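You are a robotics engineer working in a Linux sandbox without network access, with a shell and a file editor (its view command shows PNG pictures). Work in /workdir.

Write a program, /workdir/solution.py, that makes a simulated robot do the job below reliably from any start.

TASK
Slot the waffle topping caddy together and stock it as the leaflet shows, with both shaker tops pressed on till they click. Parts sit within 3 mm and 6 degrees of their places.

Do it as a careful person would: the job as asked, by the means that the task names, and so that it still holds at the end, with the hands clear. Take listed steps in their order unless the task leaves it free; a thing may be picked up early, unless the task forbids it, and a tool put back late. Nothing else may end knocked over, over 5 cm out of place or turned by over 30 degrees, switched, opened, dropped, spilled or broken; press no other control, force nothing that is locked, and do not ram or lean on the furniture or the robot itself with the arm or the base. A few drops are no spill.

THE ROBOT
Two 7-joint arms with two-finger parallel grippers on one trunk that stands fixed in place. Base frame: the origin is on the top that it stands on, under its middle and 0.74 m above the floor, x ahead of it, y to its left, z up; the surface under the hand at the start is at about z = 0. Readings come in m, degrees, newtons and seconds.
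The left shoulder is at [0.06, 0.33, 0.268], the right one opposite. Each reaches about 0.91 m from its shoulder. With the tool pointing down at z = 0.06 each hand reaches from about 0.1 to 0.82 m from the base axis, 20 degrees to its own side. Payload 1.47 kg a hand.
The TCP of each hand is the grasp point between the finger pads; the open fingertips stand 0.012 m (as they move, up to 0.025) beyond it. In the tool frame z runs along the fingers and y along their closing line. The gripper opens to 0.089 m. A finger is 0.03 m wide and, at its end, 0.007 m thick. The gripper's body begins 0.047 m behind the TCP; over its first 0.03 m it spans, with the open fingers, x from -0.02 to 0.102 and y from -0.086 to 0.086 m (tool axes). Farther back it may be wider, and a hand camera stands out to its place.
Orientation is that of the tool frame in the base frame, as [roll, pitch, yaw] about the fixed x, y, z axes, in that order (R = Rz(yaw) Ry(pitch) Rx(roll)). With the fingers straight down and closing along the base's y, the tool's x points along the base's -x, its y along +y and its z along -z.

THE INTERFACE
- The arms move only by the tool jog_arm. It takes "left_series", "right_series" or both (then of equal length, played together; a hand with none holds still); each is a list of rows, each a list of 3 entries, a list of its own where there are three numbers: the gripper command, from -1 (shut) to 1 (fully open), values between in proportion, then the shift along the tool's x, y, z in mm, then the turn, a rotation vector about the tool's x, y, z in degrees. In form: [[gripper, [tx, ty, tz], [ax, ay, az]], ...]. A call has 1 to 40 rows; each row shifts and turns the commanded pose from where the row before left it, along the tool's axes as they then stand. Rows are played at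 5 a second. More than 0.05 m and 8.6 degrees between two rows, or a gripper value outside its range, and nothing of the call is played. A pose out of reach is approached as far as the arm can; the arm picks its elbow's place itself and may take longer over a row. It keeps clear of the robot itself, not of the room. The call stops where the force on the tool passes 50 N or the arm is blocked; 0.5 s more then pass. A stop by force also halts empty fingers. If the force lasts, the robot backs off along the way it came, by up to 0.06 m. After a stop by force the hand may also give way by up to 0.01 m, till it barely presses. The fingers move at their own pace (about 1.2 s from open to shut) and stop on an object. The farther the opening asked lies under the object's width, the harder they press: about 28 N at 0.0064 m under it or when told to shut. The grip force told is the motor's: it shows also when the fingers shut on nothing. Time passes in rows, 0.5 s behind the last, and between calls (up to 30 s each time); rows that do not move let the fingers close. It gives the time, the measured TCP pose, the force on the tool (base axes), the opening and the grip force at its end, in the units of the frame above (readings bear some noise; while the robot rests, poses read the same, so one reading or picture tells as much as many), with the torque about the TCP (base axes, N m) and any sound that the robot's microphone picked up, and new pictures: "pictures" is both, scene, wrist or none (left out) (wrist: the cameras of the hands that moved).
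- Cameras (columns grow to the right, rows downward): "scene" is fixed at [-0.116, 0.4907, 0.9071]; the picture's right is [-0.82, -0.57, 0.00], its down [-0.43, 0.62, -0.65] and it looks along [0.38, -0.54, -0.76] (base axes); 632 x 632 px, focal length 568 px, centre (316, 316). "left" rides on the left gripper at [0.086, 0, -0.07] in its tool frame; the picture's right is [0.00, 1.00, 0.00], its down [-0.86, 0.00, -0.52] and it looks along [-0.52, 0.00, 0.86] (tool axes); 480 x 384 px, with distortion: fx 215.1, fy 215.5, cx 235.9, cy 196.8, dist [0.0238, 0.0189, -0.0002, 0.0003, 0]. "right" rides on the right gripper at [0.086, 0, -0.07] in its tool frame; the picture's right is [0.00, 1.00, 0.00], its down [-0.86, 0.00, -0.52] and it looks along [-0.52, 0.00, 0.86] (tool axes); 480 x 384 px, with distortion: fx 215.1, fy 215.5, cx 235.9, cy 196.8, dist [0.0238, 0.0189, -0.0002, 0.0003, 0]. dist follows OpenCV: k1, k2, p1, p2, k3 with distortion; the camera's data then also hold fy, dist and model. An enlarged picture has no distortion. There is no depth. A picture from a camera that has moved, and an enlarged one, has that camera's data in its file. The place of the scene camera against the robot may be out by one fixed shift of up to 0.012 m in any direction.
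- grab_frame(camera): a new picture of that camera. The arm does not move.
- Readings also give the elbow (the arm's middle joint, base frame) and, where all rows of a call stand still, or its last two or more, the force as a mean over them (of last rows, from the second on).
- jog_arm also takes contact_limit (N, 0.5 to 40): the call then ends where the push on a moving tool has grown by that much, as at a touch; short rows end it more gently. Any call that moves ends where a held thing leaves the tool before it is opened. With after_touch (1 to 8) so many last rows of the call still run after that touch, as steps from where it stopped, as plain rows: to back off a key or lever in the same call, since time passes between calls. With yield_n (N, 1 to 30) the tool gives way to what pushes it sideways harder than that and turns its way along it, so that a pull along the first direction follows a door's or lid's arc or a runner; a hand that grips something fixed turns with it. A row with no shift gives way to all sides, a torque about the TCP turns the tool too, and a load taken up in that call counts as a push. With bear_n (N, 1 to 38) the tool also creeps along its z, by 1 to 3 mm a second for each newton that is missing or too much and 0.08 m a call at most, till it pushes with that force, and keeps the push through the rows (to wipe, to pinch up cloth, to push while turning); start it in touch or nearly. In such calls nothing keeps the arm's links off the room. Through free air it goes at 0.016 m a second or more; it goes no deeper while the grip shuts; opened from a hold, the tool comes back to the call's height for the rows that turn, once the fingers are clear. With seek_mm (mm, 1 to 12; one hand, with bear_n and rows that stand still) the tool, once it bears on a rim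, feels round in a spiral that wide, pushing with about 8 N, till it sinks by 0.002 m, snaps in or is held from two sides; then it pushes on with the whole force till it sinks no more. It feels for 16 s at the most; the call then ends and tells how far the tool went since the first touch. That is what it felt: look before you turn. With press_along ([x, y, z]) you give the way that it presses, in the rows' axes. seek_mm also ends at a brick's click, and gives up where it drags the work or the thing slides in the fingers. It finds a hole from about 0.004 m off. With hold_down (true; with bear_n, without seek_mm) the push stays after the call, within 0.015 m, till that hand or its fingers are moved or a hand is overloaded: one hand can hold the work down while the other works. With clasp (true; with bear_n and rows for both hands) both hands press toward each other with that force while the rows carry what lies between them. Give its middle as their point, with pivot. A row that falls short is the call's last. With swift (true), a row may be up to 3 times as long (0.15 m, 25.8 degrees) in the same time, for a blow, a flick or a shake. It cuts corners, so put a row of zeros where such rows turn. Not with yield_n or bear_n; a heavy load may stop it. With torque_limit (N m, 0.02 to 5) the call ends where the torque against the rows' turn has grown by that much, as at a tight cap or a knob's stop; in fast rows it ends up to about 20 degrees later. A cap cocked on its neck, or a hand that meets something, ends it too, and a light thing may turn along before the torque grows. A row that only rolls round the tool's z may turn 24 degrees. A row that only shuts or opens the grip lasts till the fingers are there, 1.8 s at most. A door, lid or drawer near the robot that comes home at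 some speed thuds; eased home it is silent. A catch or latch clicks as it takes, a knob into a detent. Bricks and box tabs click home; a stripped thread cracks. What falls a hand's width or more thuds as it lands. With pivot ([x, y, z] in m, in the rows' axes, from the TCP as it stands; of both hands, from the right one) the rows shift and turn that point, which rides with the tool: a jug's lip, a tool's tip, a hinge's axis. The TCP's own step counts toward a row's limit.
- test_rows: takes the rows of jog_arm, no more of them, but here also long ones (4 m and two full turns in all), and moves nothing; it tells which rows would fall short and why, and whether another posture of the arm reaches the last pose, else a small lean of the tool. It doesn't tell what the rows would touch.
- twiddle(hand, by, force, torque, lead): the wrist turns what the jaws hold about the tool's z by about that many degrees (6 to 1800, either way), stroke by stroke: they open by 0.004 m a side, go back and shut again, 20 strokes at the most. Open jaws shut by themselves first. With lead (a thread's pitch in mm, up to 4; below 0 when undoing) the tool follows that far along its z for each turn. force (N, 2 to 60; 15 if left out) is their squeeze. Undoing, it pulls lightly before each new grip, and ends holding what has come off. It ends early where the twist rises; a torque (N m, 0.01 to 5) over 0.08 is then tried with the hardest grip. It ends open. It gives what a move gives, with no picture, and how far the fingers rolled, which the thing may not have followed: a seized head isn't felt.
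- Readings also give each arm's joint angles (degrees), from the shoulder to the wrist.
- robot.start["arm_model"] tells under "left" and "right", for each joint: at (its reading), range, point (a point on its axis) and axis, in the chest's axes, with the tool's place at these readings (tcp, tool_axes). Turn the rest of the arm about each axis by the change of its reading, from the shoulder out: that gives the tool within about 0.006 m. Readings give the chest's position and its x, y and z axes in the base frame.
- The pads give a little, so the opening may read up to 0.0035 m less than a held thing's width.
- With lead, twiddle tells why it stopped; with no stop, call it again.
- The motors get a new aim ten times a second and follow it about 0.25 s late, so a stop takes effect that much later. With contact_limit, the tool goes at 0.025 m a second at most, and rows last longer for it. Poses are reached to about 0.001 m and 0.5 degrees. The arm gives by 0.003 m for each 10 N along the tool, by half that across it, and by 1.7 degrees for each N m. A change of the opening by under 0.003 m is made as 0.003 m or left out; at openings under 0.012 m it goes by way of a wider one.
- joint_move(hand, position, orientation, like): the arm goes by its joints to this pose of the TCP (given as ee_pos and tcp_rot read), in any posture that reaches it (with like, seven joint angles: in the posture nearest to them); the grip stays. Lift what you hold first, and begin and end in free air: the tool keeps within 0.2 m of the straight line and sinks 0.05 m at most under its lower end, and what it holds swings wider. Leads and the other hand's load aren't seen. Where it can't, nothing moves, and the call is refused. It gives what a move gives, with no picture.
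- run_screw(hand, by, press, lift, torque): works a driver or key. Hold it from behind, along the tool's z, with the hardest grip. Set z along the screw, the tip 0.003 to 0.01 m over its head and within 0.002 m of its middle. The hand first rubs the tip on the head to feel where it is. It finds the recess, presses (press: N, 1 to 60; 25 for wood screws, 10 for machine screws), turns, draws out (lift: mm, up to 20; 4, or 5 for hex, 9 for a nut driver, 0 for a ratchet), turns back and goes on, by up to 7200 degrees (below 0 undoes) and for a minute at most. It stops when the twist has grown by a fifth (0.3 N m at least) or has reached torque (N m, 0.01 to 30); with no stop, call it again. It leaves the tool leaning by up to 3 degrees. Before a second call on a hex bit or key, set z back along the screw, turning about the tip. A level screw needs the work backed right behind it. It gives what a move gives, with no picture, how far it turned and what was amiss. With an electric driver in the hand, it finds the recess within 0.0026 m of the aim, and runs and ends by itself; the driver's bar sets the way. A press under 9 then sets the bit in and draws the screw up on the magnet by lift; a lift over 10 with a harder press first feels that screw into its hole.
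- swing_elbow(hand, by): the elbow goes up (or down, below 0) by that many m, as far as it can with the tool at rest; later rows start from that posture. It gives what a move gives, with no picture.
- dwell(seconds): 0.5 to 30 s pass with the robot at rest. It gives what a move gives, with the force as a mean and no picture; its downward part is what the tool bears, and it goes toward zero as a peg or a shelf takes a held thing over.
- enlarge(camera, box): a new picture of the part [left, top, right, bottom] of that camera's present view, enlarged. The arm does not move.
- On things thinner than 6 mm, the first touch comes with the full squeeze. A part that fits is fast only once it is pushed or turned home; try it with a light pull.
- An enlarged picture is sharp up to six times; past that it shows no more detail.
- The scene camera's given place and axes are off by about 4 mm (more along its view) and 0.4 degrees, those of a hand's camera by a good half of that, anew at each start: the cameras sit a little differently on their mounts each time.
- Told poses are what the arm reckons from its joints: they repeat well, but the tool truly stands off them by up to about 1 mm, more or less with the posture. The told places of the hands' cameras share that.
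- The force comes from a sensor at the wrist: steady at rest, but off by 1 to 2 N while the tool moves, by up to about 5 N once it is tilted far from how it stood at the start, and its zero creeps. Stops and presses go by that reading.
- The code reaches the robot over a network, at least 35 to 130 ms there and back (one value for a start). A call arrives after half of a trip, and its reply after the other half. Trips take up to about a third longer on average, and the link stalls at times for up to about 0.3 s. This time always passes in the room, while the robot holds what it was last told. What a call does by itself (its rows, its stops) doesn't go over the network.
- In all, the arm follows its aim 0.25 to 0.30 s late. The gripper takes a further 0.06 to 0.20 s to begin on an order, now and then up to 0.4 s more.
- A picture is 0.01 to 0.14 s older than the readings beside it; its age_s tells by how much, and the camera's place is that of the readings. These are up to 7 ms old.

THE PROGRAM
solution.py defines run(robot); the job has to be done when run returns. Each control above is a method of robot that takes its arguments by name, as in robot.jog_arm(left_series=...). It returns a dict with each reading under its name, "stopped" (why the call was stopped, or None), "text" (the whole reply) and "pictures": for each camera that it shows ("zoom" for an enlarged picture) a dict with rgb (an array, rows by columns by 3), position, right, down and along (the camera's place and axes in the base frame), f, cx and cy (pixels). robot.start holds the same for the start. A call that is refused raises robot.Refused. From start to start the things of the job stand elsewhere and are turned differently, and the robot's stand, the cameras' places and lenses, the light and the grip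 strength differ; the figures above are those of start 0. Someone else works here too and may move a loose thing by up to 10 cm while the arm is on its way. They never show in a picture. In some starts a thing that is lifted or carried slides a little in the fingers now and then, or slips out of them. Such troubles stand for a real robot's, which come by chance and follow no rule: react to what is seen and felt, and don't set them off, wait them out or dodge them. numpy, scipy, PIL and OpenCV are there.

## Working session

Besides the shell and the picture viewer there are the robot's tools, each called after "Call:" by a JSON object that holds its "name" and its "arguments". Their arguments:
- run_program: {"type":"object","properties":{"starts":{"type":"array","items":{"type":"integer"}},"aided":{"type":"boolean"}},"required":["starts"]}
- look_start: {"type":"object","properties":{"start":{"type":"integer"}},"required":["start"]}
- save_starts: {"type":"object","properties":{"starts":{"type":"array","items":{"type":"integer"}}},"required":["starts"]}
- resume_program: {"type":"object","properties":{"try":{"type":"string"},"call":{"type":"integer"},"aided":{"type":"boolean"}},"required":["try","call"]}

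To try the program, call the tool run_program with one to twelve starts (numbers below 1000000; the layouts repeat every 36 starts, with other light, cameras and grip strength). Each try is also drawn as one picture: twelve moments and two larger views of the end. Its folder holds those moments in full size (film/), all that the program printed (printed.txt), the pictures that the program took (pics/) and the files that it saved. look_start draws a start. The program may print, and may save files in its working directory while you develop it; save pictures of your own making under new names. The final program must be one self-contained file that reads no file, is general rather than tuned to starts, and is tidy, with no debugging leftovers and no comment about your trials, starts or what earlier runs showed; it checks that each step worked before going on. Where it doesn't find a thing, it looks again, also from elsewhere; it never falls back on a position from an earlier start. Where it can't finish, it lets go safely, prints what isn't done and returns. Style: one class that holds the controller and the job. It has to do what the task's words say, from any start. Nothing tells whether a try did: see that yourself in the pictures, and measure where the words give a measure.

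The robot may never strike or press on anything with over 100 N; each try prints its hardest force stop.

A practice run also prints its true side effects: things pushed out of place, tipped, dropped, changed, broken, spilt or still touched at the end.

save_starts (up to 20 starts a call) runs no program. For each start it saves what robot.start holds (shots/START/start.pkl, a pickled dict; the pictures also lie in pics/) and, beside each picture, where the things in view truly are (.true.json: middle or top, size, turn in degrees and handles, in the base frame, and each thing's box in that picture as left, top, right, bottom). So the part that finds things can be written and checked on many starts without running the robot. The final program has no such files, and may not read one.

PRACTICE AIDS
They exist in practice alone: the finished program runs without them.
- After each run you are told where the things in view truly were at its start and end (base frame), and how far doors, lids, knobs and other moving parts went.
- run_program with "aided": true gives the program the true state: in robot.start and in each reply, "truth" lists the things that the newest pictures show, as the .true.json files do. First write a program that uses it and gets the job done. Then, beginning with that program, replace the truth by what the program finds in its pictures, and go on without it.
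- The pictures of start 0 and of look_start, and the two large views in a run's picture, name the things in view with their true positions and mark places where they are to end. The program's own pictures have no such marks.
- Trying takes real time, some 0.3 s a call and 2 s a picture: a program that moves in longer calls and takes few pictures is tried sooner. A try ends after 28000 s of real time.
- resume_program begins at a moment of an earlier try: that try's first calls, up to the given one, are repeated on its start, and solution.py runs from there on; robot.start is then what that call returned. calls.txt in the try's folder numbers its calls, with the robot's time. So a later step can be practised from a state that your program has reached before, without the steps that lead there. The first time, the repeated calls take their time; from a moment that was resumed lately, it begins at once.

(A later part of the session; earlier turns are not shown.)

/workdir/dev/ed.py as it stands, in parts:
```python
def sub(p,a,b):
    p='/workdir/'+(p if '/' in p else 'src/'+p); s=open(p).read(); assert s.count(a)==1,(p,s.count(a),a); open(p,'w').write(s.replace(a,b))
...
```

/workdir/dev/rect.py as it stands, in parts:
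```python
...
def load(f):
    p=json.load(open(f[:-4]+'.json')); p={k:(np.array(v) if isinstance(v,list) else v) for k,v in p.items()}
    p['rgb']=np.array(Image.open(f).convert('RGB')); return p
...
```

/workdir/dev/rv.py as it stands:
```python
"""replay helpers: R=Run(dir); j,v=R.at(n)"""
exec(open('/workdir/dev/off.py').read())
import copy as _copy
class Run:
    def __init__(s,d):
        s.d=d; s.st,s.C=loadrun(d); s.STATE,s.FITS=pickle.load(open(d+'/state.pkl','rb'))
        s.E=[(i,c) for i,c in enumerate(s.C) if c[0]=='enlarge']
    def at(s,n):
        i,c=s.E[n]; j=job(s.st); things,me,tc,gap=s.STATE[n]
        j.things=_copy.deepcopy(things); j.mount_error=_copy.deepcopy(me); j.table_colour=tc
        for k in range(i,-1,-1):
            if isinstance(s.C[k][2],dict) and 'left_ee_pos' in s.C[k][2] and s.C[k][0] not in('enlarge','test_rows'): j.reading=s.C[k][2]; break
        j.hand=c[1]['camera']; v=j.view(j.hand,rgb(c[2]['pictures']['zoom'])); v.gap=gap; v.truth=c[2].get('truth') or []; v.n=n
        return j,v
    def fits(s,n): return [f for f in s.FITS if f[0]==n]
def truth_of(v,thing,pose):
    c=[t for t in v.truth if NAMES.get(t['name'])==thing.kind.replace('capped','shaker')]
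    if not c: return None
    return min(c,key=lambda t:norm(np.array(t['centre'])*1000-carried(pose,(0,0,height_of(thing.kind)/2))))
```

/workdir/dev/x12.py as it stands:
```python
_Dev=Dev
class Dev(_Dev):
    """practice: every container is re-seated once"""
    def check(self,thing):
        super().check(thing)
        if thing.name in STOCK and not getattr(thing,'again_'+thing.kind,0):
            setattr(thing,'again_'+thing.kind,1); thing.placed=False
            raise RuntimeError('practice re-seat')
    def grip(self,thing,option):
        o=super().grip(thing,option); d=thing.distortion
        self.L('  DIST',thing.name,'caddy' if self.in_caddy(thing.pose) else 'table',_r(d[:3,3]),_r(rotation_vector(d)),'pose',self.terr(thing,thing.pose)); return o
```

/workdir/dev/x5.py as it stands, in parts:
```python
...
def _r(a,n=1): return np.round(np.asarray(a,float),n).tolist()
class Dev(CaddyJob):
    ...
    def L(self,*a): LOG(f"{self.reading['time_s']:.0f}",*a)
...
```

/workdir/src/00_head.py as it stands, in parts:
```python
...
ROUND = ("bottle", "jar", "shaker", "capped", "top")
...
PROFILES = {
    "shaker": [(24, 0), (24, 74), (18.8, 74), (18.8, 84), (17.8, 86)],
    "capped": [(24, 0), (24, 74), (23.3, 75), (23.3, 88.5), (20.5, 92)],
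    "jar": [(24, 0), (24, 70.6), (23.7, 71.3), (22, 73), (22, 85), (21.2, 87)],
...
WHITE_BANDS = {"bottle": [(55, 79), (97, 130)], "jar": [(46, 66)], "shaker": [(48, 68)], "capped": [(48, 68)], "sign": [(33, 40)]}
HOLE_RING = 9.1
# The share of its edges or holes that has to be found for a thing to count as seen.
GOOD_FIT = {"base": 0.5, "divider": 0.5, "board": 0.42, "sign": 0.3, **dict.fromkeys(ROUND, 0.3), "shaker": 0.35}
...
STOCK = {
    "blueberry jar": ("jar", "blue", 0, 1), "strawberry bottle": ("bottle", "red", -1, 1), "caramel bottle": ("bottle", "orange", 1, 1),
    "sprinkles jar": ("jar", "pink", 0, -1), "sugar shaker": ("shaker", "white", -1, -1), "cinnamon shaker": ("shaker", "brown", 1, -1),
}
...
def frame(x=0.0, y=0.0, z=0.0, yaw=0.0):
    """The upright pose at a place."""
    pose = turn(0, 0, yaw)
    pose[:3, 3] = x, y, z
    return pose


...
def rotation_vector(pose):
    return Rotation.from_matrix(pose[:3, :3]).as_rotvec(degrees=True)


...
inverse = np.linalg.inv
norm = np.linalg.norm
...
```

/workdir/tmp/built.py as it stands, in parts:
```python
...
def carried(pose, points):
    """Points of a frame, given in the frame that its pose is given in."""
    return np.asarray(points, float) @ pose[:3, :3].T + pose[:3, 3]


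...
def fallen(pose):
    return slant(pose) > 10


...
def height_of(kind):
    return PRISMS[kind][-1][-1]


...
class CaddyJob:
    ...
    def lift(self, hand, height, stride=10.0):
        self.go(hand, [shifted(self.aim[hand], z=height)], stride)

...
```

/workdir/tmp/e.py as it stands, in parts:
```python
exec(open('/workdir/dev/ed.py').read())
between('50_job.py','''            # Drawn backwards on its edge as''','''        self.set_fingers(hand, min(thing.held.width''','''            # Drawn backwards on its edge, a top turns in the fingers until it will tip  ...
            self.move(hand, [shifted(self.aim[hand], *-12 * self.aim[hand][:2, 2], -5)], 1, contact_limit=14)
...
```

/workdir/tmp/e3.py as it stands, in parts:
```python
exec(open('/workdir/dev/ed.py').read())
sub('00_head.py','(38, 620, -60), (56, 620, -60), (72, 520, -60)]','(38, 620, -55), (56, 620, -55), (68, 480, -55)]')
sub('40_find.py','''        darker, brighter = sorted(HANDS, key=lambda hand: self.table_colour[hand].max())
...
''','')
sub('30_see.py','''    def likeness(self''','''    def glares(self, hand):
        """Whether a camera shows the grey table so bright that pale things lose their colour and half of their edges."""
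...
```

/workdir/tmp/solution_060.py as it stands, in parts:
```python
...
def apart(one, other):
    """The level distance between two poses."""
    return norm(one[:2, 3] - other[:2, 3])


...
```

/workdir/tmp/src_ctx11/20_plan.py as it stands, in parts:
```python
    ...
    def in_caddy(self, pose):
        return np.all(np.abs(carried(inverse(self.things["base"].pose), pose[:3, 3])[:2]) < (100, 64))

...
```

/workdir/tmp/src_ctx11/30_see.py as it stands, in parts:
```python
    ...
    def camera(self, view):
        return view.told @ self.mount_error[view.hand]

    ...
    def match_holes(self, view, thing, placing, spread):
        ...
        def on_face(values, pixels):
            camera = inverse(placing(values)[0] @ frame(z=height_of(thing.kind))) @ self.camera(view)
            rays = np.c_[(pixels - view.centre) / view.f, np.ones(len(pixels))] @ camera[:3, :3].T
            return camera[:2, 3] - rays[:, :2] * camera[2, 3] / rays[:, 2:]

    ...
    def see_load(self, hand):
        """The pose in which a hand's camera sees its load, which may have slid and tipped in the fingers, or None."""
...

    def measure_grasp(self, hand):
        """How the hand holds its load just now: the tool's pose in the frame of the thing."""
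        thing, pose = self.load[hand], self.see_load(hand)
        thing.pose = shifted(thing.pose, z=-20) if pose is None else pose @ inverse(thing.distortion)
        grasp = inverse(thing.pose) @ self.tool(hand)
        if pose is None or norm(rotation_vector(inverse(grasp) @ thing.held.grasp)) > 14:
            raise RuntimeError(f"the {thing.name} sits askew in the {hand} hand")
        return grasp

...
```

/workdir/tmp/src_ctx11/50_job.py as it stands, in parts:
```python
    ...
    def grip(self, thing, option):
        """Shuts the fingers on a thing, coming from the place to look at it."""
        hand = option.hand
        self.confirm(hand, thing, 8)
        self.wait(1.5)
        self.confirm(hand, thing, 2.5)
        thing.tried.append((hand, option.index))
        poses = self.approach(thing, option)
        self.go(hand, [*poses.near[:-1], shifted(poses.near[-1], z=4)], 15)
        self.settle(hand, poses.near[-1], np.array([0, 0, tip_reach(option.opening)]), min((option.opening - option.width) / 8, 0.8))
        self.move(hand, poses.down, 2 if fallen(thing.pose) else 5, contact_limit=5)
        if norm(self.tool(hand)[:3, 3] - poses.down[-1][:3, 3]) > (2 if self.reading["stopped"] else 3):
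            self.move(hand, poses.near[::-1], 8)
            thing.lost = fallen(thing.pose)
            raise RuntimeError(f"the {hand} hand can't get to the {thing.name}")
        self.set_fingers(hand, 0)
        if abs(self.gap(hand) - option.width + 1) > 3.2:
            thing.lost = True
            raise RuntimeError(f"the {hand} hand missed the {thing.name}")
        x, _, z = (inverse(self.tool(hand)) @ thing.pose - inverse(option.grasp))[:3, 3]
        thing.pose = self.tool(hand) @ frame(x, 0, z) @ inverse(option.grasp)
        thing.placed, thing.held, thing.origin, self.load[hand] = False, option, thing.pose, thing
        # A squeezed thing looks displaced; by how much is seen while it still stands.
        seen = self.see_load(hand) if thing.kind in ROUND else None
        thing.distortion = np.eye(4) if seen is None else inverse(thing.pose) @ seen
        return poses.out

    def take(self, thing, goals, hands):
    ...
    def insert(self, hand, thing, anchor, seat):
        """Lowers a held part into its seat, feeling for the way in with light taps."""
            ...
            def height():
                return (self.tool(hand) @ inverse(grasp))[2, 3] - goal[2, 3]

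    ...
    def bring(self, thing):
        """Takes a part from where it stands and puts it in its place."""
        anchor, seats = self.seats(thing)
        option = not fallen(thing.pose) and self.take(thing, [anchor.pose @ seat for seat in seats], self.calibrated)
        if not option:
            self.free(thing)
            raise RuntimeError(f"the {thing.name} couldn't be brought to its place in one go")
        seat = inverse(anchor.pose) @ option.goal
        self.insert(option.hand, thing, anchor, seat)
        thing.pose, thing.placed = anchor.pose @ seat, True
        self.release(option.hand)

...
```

```bash
cd /workdir && cp -r src tmp/src_060 && python - <<'E'
import sys; sys.path.insert(0,'dev')
from ed import *
sub('00_head.py','"shaker": [(24, 0), (24, 74), (18.8, 74), (18.8, 84), (17.8, 86)]','"shaker": [(24, 0), (24, 75), (18.8, 75), (18.8, 84), (17.6, 85.8)]')
sub('00_head.py','"capped": [(24, 0), (24, 74), (23.3, 75), (23.3, 88.5), (20.5, 92)]','"capped": [(24, 0), (24, 75), (23.3, 75.3), (23.3, 86.2), (20.9, 90)]')
sub('50_job.py','''        # A squeezed thing looks displaced; by how much is seen while it still stands.
        seen = self.see_load(hand) if thing.kind in ROUND else None
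        thing.distortion = np.eye(4) if seen is None else inverse(thing.pose) @ seen
''','''        thing.distortion = np.eye(4)
        self.gauge(hand)
''')
sub('30_see.py','''    def measure_grasp(self, hand):''','''    def gauge(self, hand, play=np.inf):
        """Notes by how much a thing that has just been gripped looks displaced for being squeezed, within some play of what is known."""
        thing = self.load[hand]
        seen = self.see_load(hand) if thing.kind in ROUND else None
        if seen is not None and norm((seen - thing.pose @ thing.distortion)[:3, 3]) < play:
            thing.distortion = inverse(thing.pose) @ seen

    def measure_grasp(self, hand):''')
sub('50_job.py','''        seat = inverse(anchor.pose) @ option.goal
        self.insert(''','''        if thing.name in STOCK and self.in_caddy(thing.origin):
            # Its foot comes into view only over the caddy's wall.
            self.lift(option.hand, 30, 7)
            self.gauge(option.hand, 3)
        seat = inverse(anchor.pose) @ option.goal
        self.insert(''')
E
cat >> dev/x12.py <<'E'
    def gauge(self,hand,play=np.inf):
        super().gauge(hand,play); d=self.load[hand].distortion
        if play<9: self.L('  GAUGE',self.load[hand].name,_r(d[:3,3]),_r(rotation_vector(d)))
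E
python dev/build.py x_rec.py x_aid.py x5.py x12.py; grep -h "can't get" -B6 runs/062_start171/log.txt | cut -c1-150; grep -n "def opening_for" -A5 src/20_plan.py
```

```text
1961 lines
1250  #219 r see cinnamon shaker q1.00 d [0.4, -1.9, 0.0] [0.0, 0.0, -0.0] err [0.1, 0.1, 0.0]
PRINT Trying again, as practice re-seat.
1250 TROUBLE RuntimeError: practice re-seat
1261 CHOOSE cinnamon shaker ('right', 13.6, 0, 'grasp', 0, [252.0, 96.0]) [252.0, 96.0]
1261  #220 r see cinnamon shaker q1.00 d [0.2, -1.6, 0.0] [0.0, 0.0, -0.0] err [-0.0, -0.1, 0.0]
1263  #221 r see cinnamon shaker q1.00 d [0.1, 0.0, 0.0] [0.0, 0.0, -0.0] err [0.1, -0.1, -0.0]
PRINT Trying again, as the right hand can't get to the cinnamon shaker.
1270 TROUBLE RuntimeError: the right hand can't get to the cinnamon shaker
201:    def opening_for(self, thing):
202-        width, opening, _ = GRIPS[thing.kind]
203-        if self.crowded_by_board(thing) is not None:
204-            return width + 9
205-        return width + 6 if self.in_caddy(thing.pose) else opening
206-
```

```bash
cd /workdir && grep -n "jolted" src/*.py | cut -c1-200; sed -n 1,76p src/10_motion.py | grep -n "def move" -A42 | cut -d- -f2- | cut -c1-170; python dev/calls.py 062_start171 right 1262 1271;  python dev/calls.py 062_start183 left 1150 1159
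```

```text
src/00_head.py:318:        self.things[name] = SimpleNamespace(name=name, kind=kind, pose=pose, colour=colour, placed=False, lost=False, jolted=False, tried=[])
src/00_head.py:326:                part.jolted |= apart(pose, thing.pose) > 6
src/40_find.py:284:            other.jolted |= near and other.placed
src/50_job.py:350:        tolerance = min(1.9 + 0.2 * len(thing.tried) + 0.4 * thing.jolted, 2.6) if loose else 4
src/50_job.py:351:        for from_above in (thing.jolted, True):
src/50_job.py:358:                thing.pose, thing.jolted = base.pose @ seat, False
src/50_job.py:396:                    if thing.jolted:
20:    def move(self, hand, way, stride=40.0, **options):
        """Moves through the poses of a way and tells whether the move ran to its end."""
        before = self.tool(hand)
        rows = self.rows(hand, way, stride)
        for first in range(0, len(rows), 40):
            self.reading = self.robot.jog_arm(**{hand + "_series": rows[first:first + 40]}, pictures="none", **options)
            if self.reading["stopped"]:
                break
        # Rows add to the pose last commanded, which isn't told: it is reckoned, and drawn towards the readings.
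        error = inverse(way[-1]) @ self.tool(hand)
        shift, spin = error[:3, 3], rotation_vector(error)
        if self.reading["stopped"] or norm(shift) > 2.5 or norm(spin) > 1.2:
            self.aim[hand] = self.tool(hand)
        else:
            self.aim[hand] = way[-1] @ frame(*shift / 3) @ turn(*spin / 3)
        return self.follow_load(hand, before)

    def follow_load(self, hand, before):
        """Takes a hand's load along from the tool's pose before a move, and tells whether the move ran to its end."""
        thing = self.load[hand]
        if thing:
            thing.pose = self.tool(hand) @ inverse(before) @ thing.pose
            if "left the tool" in (self.reading["stopped"] or "") or self.gap(hand) < thing.held.width - 4.5:
                thing.lost, self.load[hand] = True, None
                raise RuntimeError(f"the {thing.name} slipped out of the {hand} hand")
        return not self.reading["stopped"]

    def go(self, hand, way, stride=40.0):
        """Moves through free air and makes sure of the arrival."""
        for _ in range(3):
            if not self.move(hand, way + way[-1:], stride):
                raise RuntimeError(f"the {hand} arm was stopped ({self.reading['stopped']})")
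            way = way[-1:]
            error = inverse(way[0]) @ self.tool(hand)
            if norm(error[:3, 3]) < 2 and norm(rotation_vector(error)) < 0.8:
                return
            if norm(self.reading[hand + "_contact_force"]) > 14:
                raise RuntimeError(f"the {hand} hand has met something")
        if norm(error[:3, 3]) > 8:
            raise RuntimeError(f"the {hand} arm fell short")

    def settle(self, hand, pose, point, tolerance=0.3):
        """Brings a point of the tool frame exactly over its place, always from the same side as the joints stick."""
884 jog_a 1263.9 2 [252.1, 98.8, 136.7] [-180.0, 0.1, -174.6] [59, 7, 7, 125, -1, 48, -119] [0.7, -0.6, 0.3] 0.054 
885 jog_a 1265.3 4 [252.4, 98.2, 133.3] [-180.0, 0.1, -174.6] [59, 7, 7, 125, -1, 48, -119] [0.5, -0.7, 0.1] 0.054 
886 jog_a 1268.0 10 [252.7, 99.0, 93.1] [179.9, 0.1, -174.6] [59, 11, 7, 127, -2, 41, -118] [0.8, -0.7, 0.2] 0.054 d): the force on the tool changed by as much as was 
887 jog_a 1269.5 5 [251.3, 97.1, 133.1] [179.9, 0.2, -175.1] [58, 7, 8, 126, -1, 48, -118] [0.9, -0.4, 0.0] 0.054 
774 jog_a 1152.6 2 [245.3, 166.1, 137.0] [-179.9, -0.2, 178.2] [49, -41, -8, 167, -6, 54, -135] [-0.3, -1.1, -0.2] 0.0539 
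775 jog_a 1154.1 4 [245.0, 165.7, 132.7] [179.7, 0.1, 178.3] [49, -40, -8, 167, -7, 53, -135] [-0.9, -0.9, -0.5] 0.0539 
776 jog_a 1156.8 10 [245.1, 165.6, 93.3] [179.8, 0.1, 178.3] [49, -33, -9, 171, -7, 42, -135] [-0.8, -1.0, 0.0] 0.0539 ): the force on the tool changed by as much as was a
777 jog_a 1158.4 5 [245.2, 166.0, 133.0] [-179.7, -0.1, 178.3] [49, -40, -9, 167, -7, 53, -135] [-0.6, -1.2, -0.6] 0.0539 
```

```bash
cd /workdir && sed -n 272,292p src/40_find.py; sed -n 316,327p src/00_head.py
```

```text
                break
        score, pose = max(fits, key=lambda fit: fit[0])
        if score < FAIR_FIT:
            raise RuntimeError(f"the {thing.name} can't be found")
        thing.pose, thing.lost = self.grounded(thing.kind, pose), False

    def recover(self, thing):
        """Finds a lost thing and the things round it, which it may have pushed; those in the caddy are checked later."""
        last_seen = thing.pose
        self.search(thing)
        for other in self.things.values():
            near = min(apart(other.pose, pose) for pose in (last_seen, thing.pose)) < 90 + sum(PRISMS[t.kind][0][2] for t in (thing, other))
            other.jolted |= near and other.placed
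            if near and other is not thing and other.kind in GOOD_FIT and not other.placed and not self.find(other, [other.pose]):
                with suppress(RuntimeError):
                    self.search(other)

    def take_stock(self):
        """Finds all parts, the leaflet and the bare table, and sets the cameras right."""
        wanted = [("base", "base", "brown", 0), ("board", "board", "wood", REST_FLOOR), *((name, "divider", "wood", REST_FLOOR) for name in DIVIDERS),
                  *((name, kind, colour, 0) for name, (kind, colour, _, _) in STOCK.items() if colour != "white"),

    def add(self, name, kind, pose, colour=None):
        self.things[name] = SimpleNamespace(name=name, kind=kind, pose=pose, colour=colour, placed=False, lost=False, jolted=False, tried=[])
        return self.things[name]

    def note(self, thing, pose):
        """Keeps a thing's new pose; the base takes along what has been put into it."""
        for part in self.things.values():
            if part.placed and thing.kind == "base":
                part.pose = pose @ inverse(thing.pose) @ part.pose
                part.jolted |= apart(pose, thing.pose) > 6
        thing.pose = pose
```

```bash
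cd /workdir && python - <<'E'
import sys; sys.path.insert(0,'dev')
from ed import *
sub('50_job.py','''        thing.tried.append((hand, option.index))
''','''        thing.tried.append((hand, option.index))
        for other in map(self.things.get, STOCK):
            other.jolted |= other.placed and apart(other.pose, thing.pose) < 72
''')
E
grep -n "STOCK" src/40_find.py | cut -c1-170; python dev/build.py x_rec.py x_aid.py x5.py x12.py
```

```text
292:                  *((name, kind, colour, 0) for name, (kind, colour, _, _) in STOCK.items() if colour != "white"),
1963 lines
```

```bash
cd /workdir && sed -n 289,333p src/40_find.py
```

```text
    def take_stock(self):
        """Finds all parts, the leaflet and the bare table, and sets the cameras right."""
        wanted = [("base", "base", "brown", 0), ("board", "board", "wood", REST_FLOOR), *((name, "divider", "wood", REST_FLOOR) for name in DIVIDERS),
                  *((name, kind, colour, 0) for name, (kind, colour, _, _) in STOCK.items() if colour != "white"),
                  ("sign", "sign", "green", 0), ("sugar shaker", "shaker", "white", 0), *((name, "top", "table", 0) for name in TOPS)]
        for name, kind, colour, _ in [("leaflet", "leaflet", "cream", 0), *wanted]:
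            self.add(name, kind, frame(), colour).lost = True
        views = []
        for side in (0, 1, -1):
            views += self.survey(11 * side)
            self.find_leaflet(views)
            for name, _, _, foot in wanted:
                if self.things[name].lost:
                    self.find(self.things[name], self.candidates(views, self.things[name], WORK_AREA, foot), 120 * side)
            missing = [name for name, _, _, _ in wanted if self.things[name].lost]
            if not missing:
                break
        else:
            raise RuntimeError("not found: " + ", ".join(missing))
        first, second, board = (self.things[name] for name in (*DIVIDERS, "board"))
        if apart(first.pose, board.pose) < apart(second.pose, board.pose):
            first.pose, second.pose = second.pose, first.pose
        self.add("rest", "rest", at_height(second.pose, 0))
        self.map_table(views)
        for hand in sorted(HANDS, key=lambda hand: hand != self.hand):
            self.calibrate(hand)
        if not self.calibrated:
            raise RuntimeError("no camera gets a good view of the base")

    def find_leaflet(self, views):
        """Finds the leaflet, which leans back and faces the robot, so that the arms can keep clear of it."""
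        leaflet, fits = self.things["leaflet"], []
        for pose in self.candidates(views, leaflet, ((300, -1100), (1000, 500))):
            page = pose @ frame(y=-98) @ turn(-29, 0, 0)
            found, quality = self.refine(views, posed(leaflet, page), (16, 16, 0, 0, 0, 5), pose)
            fits.append((quality, found @ inverse(page) @ pose))
        if fits:
            leaflet.pose, leaflet.lost = max(fits, key=lambda fit: fit[0])[1], False

    def map_table(self, views):
        """Maps how far each place is from where the table ends or carries something that isn't part of the job."""
        table = self.colour_maps(views, "table", [0], WORK_AREA)[0] > 0.4
        beside, _ = self.separation(map_places(table.shape, WORK_AREA)[~table], self.prisms(("leaflet", "post", "left arm", "right arm")))
        table[~table] = beside.min(1) < 60
        self.bare_table = MAP_STEP * cv2.distanceTransform(table.astype(np.uint8), cv2.DIST_L2, 5)
```

Call:
{"name": "run_program", "arguments": {"starts": [201,171,194,206], "aided": true}}

```text
start 201: the program ran to its end; ended at 1415 s after 1018 calls; force stops 0; side effects: none; picture: runs/063_start201/film.png
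truly, at the start (base frame, m): cross divider middle [0.359, 0.202, 0.028], turned -106.0 degrees; cross divider middle [0.412, 0.188, 0.028], turned -106.0 degrees; handle board middle [0.465, 0.173, 0.072], turned -106.0 degrees; toppings sign middle [0.069, 0.117, 0.022], turned 160.0 degrees; sugar shaker middle [0.248, -0.461, 0.043], turned 26.0 degrees; cinnamon shaker middle [0.412, 0.007, 0.043], turned 177.0 degrees; strawberry sauce bottle middle [0.498, -0.104, 0.065], turned 100.0 degrees; caramel sauce bottle middle [0.245, -0.547, 0.065], turned 126.0 degrees; sprinkles jar middle [0.418, -0.38, 0.044], turned -81.0 degrees; blueberry jar middle [0.08, -0.23, 0.044], turned 140.0 degrees; shaker top middle [0.079, -0.071, 0.009], turned 52.0 degrees; shaker top middle [0.422, -0.299, 0.009], turned -27.0 degrees; leaflet middle [0.599, -0.379, 0.133], turned -94.0 degrees; caddy base middle [0.287, -0.075, 0.024], turned -94.0 degrees; divider rest middle [0.412, 0.188, 0.011], turned -106.0 degrees
truly, at the end (base frame, m): cross divider middle [0.29, -0.043, 0.031], turned -4.0 degrees; cross divider middle [0.285, -0.108, 0.031], turned -5.0 degrees; handle board middle [0.288, -0.075, 0.075], turned -94.0 degrees; toppings sign middle [0.288, -0.076, 0.15], turned 86.0 degrees; sugar shaker middle [0.26, -0.008, 0.051], turned -114.0 degrees; cinnamon shaker middle [0.25, -0.138, 0.051], turned -51.0 degrees; strawberry sauce bottle middle [0.323, -0.012, 0.073], turned -174.0 degrees; caramel sauce bottle middle [0.313, -0.143, 0.073], turned -148.0 degrees; sprinkles jar middle [0.256, -0.074, 0.052], turned 51.0 degrees; blueberry jar middle [0.317, -0.079, 0.052], turned 60.0 degrees; shaker top middle [0.26, -0.008, 0.092], turned -28.0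 degrees; shaker top middle [0.25, -0.138, 0.092], turned 90.0 degrees

start 171: the program ran to its end; ended at 1331 s after 939 calls; force stops 0; side effects: none; picture: runs/063_start171/film.png
truly, at the start (base frame, m): cross divider middle [0.294, 0.472, 0.028], turned -92.0 degrees; cross divider middle [0.349, 0.471, 0.028], turned -92.0 degrees; handle board middle [0.404, 0.469, 0.072], turned -92.0 degrees; toppings sign middle [0.453, 0.21, 0.022], turned 7.0 degrees; cinnamon shaker middle [0.395, 0.126, 0.043], turned -170.0 degrees; strawberry sauce bottle middle [0.485, -0.159, 0.065], turned 108.0 degrees; caramel sauce bottle middle [0.355, -0.003, 0.065], turned 46.0 degrees; sprinkles jar middle [0.35, -0.171, 0.044], turned 0.0 degrees; blueberry jar middle [0.456, -0.251, 0.044], turned -124.0 degrees; leaflet middle [0.636, -0.084, 0.133], turned -85.0 degrees; divider rest middle [0.349, 0.471, 0.011], turned -92.0 degrees; caddy base middle [0.277, 0.163, 0.024], turned -85.0 degrees
truly, at the end (base frame, m): cross divider middle [0.275, 0.196, 0.031], turned -175.0 degrees; cross divider middle [0.281, 0.131, 0.031], turned -175.0 degrees; handle board middle [0.278, 0.164, 0.075], turned 95.0 degrees; toppings sign middle [0.278, 0.164, 0.15], turned -84.0 degrees; sugar shaker middle [0.24, 0.226, 0.051], turned -132.0 degrees; cinnamon shaker middle [0.252, 0.096, 0.051], turned 1.0 degrees; strawberry sauce bottle middle [0.304, 0.231, 0.073], turned -81.0 degrees; caramel sauce bottle middle [0.314, 0.102, 0.073], turned 126.0 degrees; sprinkles jar middle [0.247, 0.16, 0.052], turned 154.0 degrees; blueberry jar middle [0.309, 0.167, 0.052], turned -45.0 degrees; shaker top middle [0.252, 0.096, 0.092],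 turned -10.0 degrees; shaker top middle [0.24, 0.226, 0.092], turned -22.0 degrees

start 194: the program ran to its end; ended at 1422 s after 1099 calls; force stops 0; side effects: none; picture: runs/063_start194/film.png
truly, at the start (base frame, m): cross divider middle [0.318, 0.31, 0.028], turned -105.0 degrees; cross divider middle [0.371, 0.296, 0.028], turned -105.0 degrees; handle board middle [0.424, 0.281, 0.072], turned -105.0 degrees; toppings sign middle [0.129, 0.033, 0.022], turned 9.0 degrees; sugar shaker middle [0.321, -0.217, 0.043], turned 16.0 degrees; cinnamon shaker middle [0.392, -0.032, 0.043], turned 62.0 degrees; strawberry sauce bottle middle [0.275, -0.138, 0.065], turned -83.0 degrees; caramel sauce bottle middle [0.403, -0.155, 0.065], turned -48.0 degrees; sprinkles jar middle [0.415, -0.365, 0.044], turned -42.0 degrees; blueberry jar middle [0.2, -0.316, 0.044], turned 112.0 degrees; shaker top middle [0.08, -0.168, 0.009], turned 73.0 degrees; shaker top middle [0.212, -0.214, 0.009], turned 124.0 degrees; leaflet middle [0.582, -0.282, 0.133], turned -92.0 degrees; divider rest middle [0.371, 0.296, 0.011], turned -105.0 degrees; caddy base middle [0.26, 0.01, 0.024], turned -92.0 degrees
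truly, at the end (base frame, m): cross divider middle [0.262, 0.042, 0.031], turned 178.0 degrees; cross divider middle [0.259, -0.023, 0.031], turned 178.0 degrees; handle board middle [0.26, 0.009, 0.075], turned 88.0 degrees; toppings sign middle [0.26, 0.011, 0.15], turned 88.0 degrees; sugar shaker middle [0.231, 0.076, 0.051], turned -107.0 degrees; cinnamon shaker middle [0.226, -0.054, 0.051], turned -133.0 degrees; strawberry sauce bottle middle [0.293, 0.073, 0.073], turned 5.0 degrees; caramel sauce bottle middle [0.288, -0.057, 0.073], turned -111.0 degrees; sprinkles jar middle [0.229, 0.012, 0.052], turned -165.0 degrees; blueberry jar middle [0.291, 0.008, 0.052], turned 50.0 degrees; shaker top middle [0.226, -0.054, 0.092], turned -34.0 degrees; shaker top middle [0.231, 0.076, 0.092], turned 33.0 degrees

start 206: the program ran to its end; ended at 1444 s after 1021 calls; force stops 0; side effects: none; picture: runs/063_start206/film.png
truly, at the start (base frame, m): cross divider middle [0.329, 0.391, 0.028], turned -96.0 degrees; cross divider middle [0.383, 0.385, 0.028], turned -96.0 degrees; handle board middle [0.438, 0.379, 0.072], turned -96.0 degrees; toppings sign middle [0.164, 0.2, 0.022], turned 3.0 degrees; sugar shaker middle [0.176, 0.005, 0.043], turned 144.0 degrees; cinnamon shaker middle [0.335, -0.036, 0.043], turned -97.0 degrees; strawberry sauce bottle middle [0.047, -0.092, 0.065], turned 21.0 degrees; caramel sauce bottle middle [0.446, -0.055, 0.065], turned -5.0 degrees; sprinkles jar middle [0.1, -0.181, 0.044], turned -95.0 degrees; blueberry jar middle [0.486, 0.106, 0.044], turned 47.0 degrees; shaker top middle [0.227, -0.149, 0.009], turned -177.0 degrees; shaker top middle [0.292, -0.257, 0.009], turned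 153.0 degrees; leaflet middle [0.62, -0.191, 0.133], turned -94.0 degrees; caddy base middle [0.308, 0.113, 0.024], turned -94.0 degrees; divider rest middle [0.383, 0.385, 0.011], turned -96.0 degrees; scrap tray middle [0.458, 0.668, 0.015], turned -94.0 degrees
truly, at the end (base frame, m): cross divider middle [0.311, 0.145, 0.031], turned 176.0 degrees; cross divider middle [0.306, 0.08, 0.031], turned 176.0 degrees; handle board middle [0.308, 0.112, 0.075], turned 86.0 degrees; toppings sign middle [0.309, 0.113, 0.15], turned -94.0 degrees; sugar shaker middle [0.281, 0.181, 0.051], turned -59.0 degrees; cinnamon shaker middle [0.273, 0.05, 0.051], turned 122.0 degrees; strawberry sauce bottle middle [0.346, 0.176, 0.073], turned 120.0 degrees; caramel sauce bottle middle [0.335, 0.046, 0.073], turned 51.0 degrees; sprinkles jar middle [0.277, 0.115, 0.052], turned 52.0 degrees; blueberry jar middle [0.34, 0.11, 0.052], turned 44.0 degrees; shaker top middle [0.281, 0.181, 0.092], turned -48.0 degrees; shaker top middle [0.273, 0.05, 0.092], turned -92.0 degrees
```

```bash
cd /workdir && cp tmp/solution_060.py solution.py; python dev/sm.py 063 | grep -v "practice re-seat" | cut -c1-300; grep -h GAUGE runs/063_*/log.txt | awk '{print $4,$5,$7,$9}' | tr -d '[],' | sort | awk '{printf "%s %s/%s/%s; ", substr($1,1,1),$2,$3,$4}'
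```

```text
== 063_start171 done 25 taps 1 1321 s ['2316']
   232 TROUBLE the left arm fell short
   cros -0.6,-0.1 z8 | cros -0.4,0.2 z8 | hand -1.0,0.1 z8 | topp -1.0,0.1 z128 | suga -1.1,-1.1 z8 | cinn -0.5,-0.4 z8 | stra -0.5,0.5 z8 | cara -1.1,-0.8 z8 | spri 0.3,0.2 z8 | blue -1.3,-0.1 z8 | shak -0.5,-0.4 z83 | shak -1.1,-1.1 z83
== 063_start194 done 25 taps 1 1412 s ['2540']
   380 TROUBLE the blueberry jar has moved
   495 TROUBLE the strawberry bottle has moved
   926 TROUBLE the right hand can't get to the sugar shaker
   1100 TROUBLE the first shaker top has moved
   1191 TROUBLE the left hand can't get to the sugar shaker
   1268 TROUBLE the second shaker top has moved
   cros 0.4,0.9 z8 | cros 0.5,0.2 z8 | hand 1.0,0.0 z8 | topp -1.0,-0.0 z128 | suga 0.1,0.0 z8 | cinn 0.1,-0.4 z8 | stra 0.9,-0.5 z8 | cara 1.0,-1.0 z8 | spri -0.9,0.2 z8 | blue 0.9,-0.2 z8 | shak 0.1,-0.4 z83 | shak 0.1,0.0 z83
== 063_start201 done 25 taps 2 1406 s ['2439']
   434 TROUBLE the blueberry jar isn't in its place
   1162 TROUBLE the left hand can't get to the sugar shaker
   1298 TROUBLE the right hand can't get to the cinnamon shaker
   cros 0.4,0.8 z8 | cros 0.6,0.3 z8 | hand -0.1,1.0 z8 | topp 0.9,1.1 z128 | suga 0.0,-0.3 z8 | cinn 0.4,-1.2 z8 | stra -0.4,0.2 z8 | cara 1.0,-0.6 z8 | spri 1.2,0.3 z8 | blue 1.9,-1.1 z8 | shak 0.0,-0.3 z83 | shak 0.4,-1.2 z83
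== 063_start206 done 25 taps 0 1435 s ['2514']
   386 TROUBLE the blueberry jar has moved
   388 SEARCH blueberry jar
   413 EXAMINE blueberry jar [80, 81, 82, 83, 84] 5 0.52 slant 0 [467.0, 172.0, 43.0] err [1.0, -0.0, 1.3]
   1268 TROUBLE the right hand can't get to the cinnamon shaker
   1318 TROUBLE the cinnamon shaker isn't in its place
   cros 0.4,-0.2 z8 | cros 0.6,-0.7 z8 | hand 1.1,-0.9 z8 | topp 0.0,0.0 z128 | suga -0.9,-1.4 z8 | cinn 0.4,-0.2 z8 | stra -0.4,1.2 z8 | cara 0.0,-0.7 z8 | spri 0.2,-0.8 z8 | blue 0.8,-0.2 z8 | shak -0.9,-1.4 z83 | shak 0.4,-0.2 z83
b -2.4/-1.8/0.5; b -2.5/-2.3/0.2; b -2.6/-2.5/0.2; b -2.7/-1.9/0.4; b -2.7/-2.4/0.1; b -2.8/-2.6/0.3; b -3.1/-1.7/0.3; b -3.2/-1.9/0.4; j -1.0/-0.5/0.2; j -1.0/-0.6/0.1; j -1.1/-0.3/0.3; j -1.2/-0.8/0.2; j -1.3/-0.3/0.2; j -1.4/-0.7/0.1; j -1.4/-0.8/-0.1; j -1.4/-0.8/0.3; j -1.7/-0.7/0.2; s -0.3/-0.0/0.6; s -0.4/0.0/0.6; s -0.5/0.5/0.4; s -0.5/0.8/0.7; s -0.6/0.2/0.5; s -0.7/-0.3/0.4; s -0.8/-0.0/0.6; s -0.8/0.0/0.6; s -0.8/0.6/0.9; s -0.9/0.6/0.4; s -1.0/0.2/0.5; s -1.0/0.7/0.9; s -1.1/-0.0/0.6; s -1.2/-0.2/0.7; s -1.2/1.5/2.4; s -1.7/-0.5/0.7; s 4.2/-0.7/-3.1; 
```

```bash
cd /workdir && grep -h "GAUGE.*\[4.2\|GAUGE.*-1.2, .*, 1.5\]" -B9 runs/063_*/log.txt | grep -v "see base" | cut -c1-150; grep -l "GAUGE.*\[4.2" runs/063_*/log.txt
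```

```text
1181  #228 r see sugar shaker q1.00 d [-0.4, 0.3, 0.0] [0.0, 0.0, 0.0] err [-0.8, -0.1, 0.5]
1183  #229 r see sugar shaker q1.00 d [-0.0, -0.1, 0.0] [0.0, 0.0, 0.0] err [-0.9, -0.1, 0.5]
1190  #230 r see sugar shaker q0.84 d [1.4, 0.2, 0.3] [-0.0, -0.3, 0.0] err [0.1, 0.2, -0.4]
1190  #230 r see sugar shaker q0.84 d [1.5, 0.2, 0.2] [-0.0, -0.4, 0.0] err [0.1, 0.2, -0.3]
1190  #230 r see sugar shaker q0.49 d [12.2, 0.4, -3.1] [-0.0, -11.4, -0.0] err [12.3, -0.1, 15.9]
1190   DIST sugar shaker caddy [1.4, 0.2, 0.3] [-0.0, -0.3, 0.0] pose err [-0.8, 0.4, 0.5]
1194  #231 r see sugar shaker q0.76 d [-1.2, 0.4, 1.5] [-0.0, 2.4, 0.0] err [-0.9, -0.3, -0.9]
1194  #231 r see sugar shaker q0.77 d [-1.2, 0.4, 1.8] [-0.0, 2.8, 0.0] err [-0.7, -0.3, -1.4]
1194  #231 r see sugar shaker q0.50 d [5.4, 0.3, -6.6] [0.0, -5.5, 0.0] err [11.8, -0.3, 19.7]
1194   GAUGE sugar shaker [-1.2, 0.4, 1.5] [-0.0, 2.4, 0.0]
--
1277  #245 r see cinnamon shaker q1.00 d [-1.1, -0.2, -0.0] [0.0, 0.0, -0.0] err [-1.6, -0.0, 0.9]
1279  #246 r see cinnamon shaker q1.00 d [-0.1, -0.1, -0.0] [0.0, 0.0, -0.0] err [-1.7, -0.0, 1.0]
1286  #247 r see cinnamon shaker q0.52 d [4.2, 0.2, -0.7] [0.0, -3.1, 0.0] err [0.4, -0.8, 0.6]
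1286  #247 r see cinnamon shaker q0.51 d [5.3, 0.2, -1.0] [0.0, -4.2, 0.0] err [0.9, -0.9, 0.8]
1286  #247 r see cinnamon shaker q0.39 d [14.8, 0.2, -3.1] [0.0, -13.5, 0.0] err [12.7, -0.8, 16.1]
1286   DIST cinnamon shaker caddy [4.2, 0.2, -0.7] [0.0, -3.1, 0.0] pose err [-1.5, -0.7, 0.9]
1290  #248 r see cinnamon shaker q0.58 d [-1.1, 0.2, 1.1] [0.0, 1.5, 0.0] err [-1.8, -0.9, -0.2]
1290  #248 r see cinnamon shaker q0.58 d [-1.1, 0.2, 1.2] [0.0, 1.7, 0.0] err [-1.7, -1.0, -0.3]
1290  #248 r see cinnamon shaker q0.37 d [6.0, 0.1, -6.6] [0.0, -5.6, -0.0] err [11.7, -0.9, 19.7]
1290   GAUGE cinnamon shaker [4.2, 0.2, -0.7] [0.0, -3.1, 0.0]
runs/063_start206/log.txt
```

```bash
cd /workdir && cat > dev/t38.py <<'E'
exec(open('/workdir/dev/rv.py').read())
from multiprocessing import Pool
def one(d):
    try: R=Run(d)
    except Exception: return []
    out=[]
    for n,name,p0,spread,pivot,p,q in R.FITS:
        t=R.STATE[n][0].get(name)
        if t is None or t.kind not in('top','capped') or len(R.fits(n))>1 or fallen(p0) or q<.8 or spread[2] or spread[0]==14: continue
        c=R.E[n][1]; cam=np.array(c[2]['pictures']['zoom']['position'])*1000
        T=[np.array(x['centre'])*1000 for x in c[2].get('truth') or [] if x['name']=='shaker top']
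        if not T: continue
        T=min(T,key=lambda x:norm(x[:2]-p[:2,3])); ray=cam-carried(p,(0,0,height_of(t.kind))); u=ray[:2]/norm(ray[:2])
        e=(p[:2,3]-T[:2])@u
        if abs(e)<4: out.append((t.kind=='capped',norm(ray[:2])/ray[2],e))
    return out
A=np.array(sum(Pool(2).map(one,sorted(glob.glob('/workdir/runs/0[56]*'))),[]))
for k in (0,1):
    for a,b in((0,.3),(.3,.6),(.6,.9),(.9,1.2),(1.2,1.7),(1.7,9)):
        S=A[(A[:,0]==k)&(A[:,1]>=a)&(A[:,1]<b)]
        if len(S): print(k,len(S),'tan %.2f err %.2f +- %.2f'%(S[:,1].mean(),S[:,2].mean(),S[:,2].std()))
E
python dev/t38.py
```

```text
0 3 tan 0.50 err -0.65 +- 0.26
0 249 tan 0.72 err -0.62 +- 0.65
0 23 tan 0.97 err -0.63 +- 0.81
0 22 tan 1.35 err -0.83 +- 0.85
0 2 tan 1.79 err 0.19 +- 0.02
1 7 tan 0.00 err 0.08 +- 0.23
1 85 tan 0.59 err -0.33 +- 0.45
1 49 tan 0.71 err -0.47 +- 0.53
1 32 tan 0.96 err -0.48 +- 0.54
1 1 tan 1.48 err -1.46 +- 0.00
1 7 tan 1.76 err -1.13 +- 0.55
```

```bash
cd /workdir && python - <<'E'
import sys; sys.path.insert(0,'dev')
from ed import *
sub('00_head.py','HOLE_RING = 9.1\n',"# The holes of a shaker top: the radius of their ring and how far they show over its height.\nHOLE_RING, HOLE_RISE = 9.1, 0.6\n")
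sub('30_see.py','frame(z=height_of(thing.kind))) @ self.camera(view)','frame(z=height_of(thing.kind) + HOLE_RISE)) @ self.camera(view)')
sub('00_head.py','''placed=False, lost=False, jolted=False, tried=[])''','''placed=False, lost=False, jolted=False,
                                            tried=[], distortion=np.eye(4))''')
sub('50_job.py','''        thing.distortion = np.eye(4)
        self.gauge(hand)
''','''        if not self.foot_hidden(thing):
            self.gauge(hand)
''')
sub('50_job.py','''        if thing.name in STOCK and self.in_caddy(thing.origin):
            # Its foot comes into view only over the caddy's wall.
''','''        if self.foot_hidden(thing):
''')
sub('30_see.py','''    def gauge(self, hand, play=np.inf):''','''    def foot_hidden(self, thing):
        """Whether a thing is a container between the caddy's walls."""
        return thing.name in STOCK and self.in_caddy(thing.pose)

    def gauge(self, hand, play=np.inf):''')
E
python dev/build.py && cp solution.py tmp/solution_064.py && diff solution.py tmp/solution_060.py | grep -c '^<'; python -m pyflakes solution.py 2>/dev/null
```

```text
1855 lines
25
```

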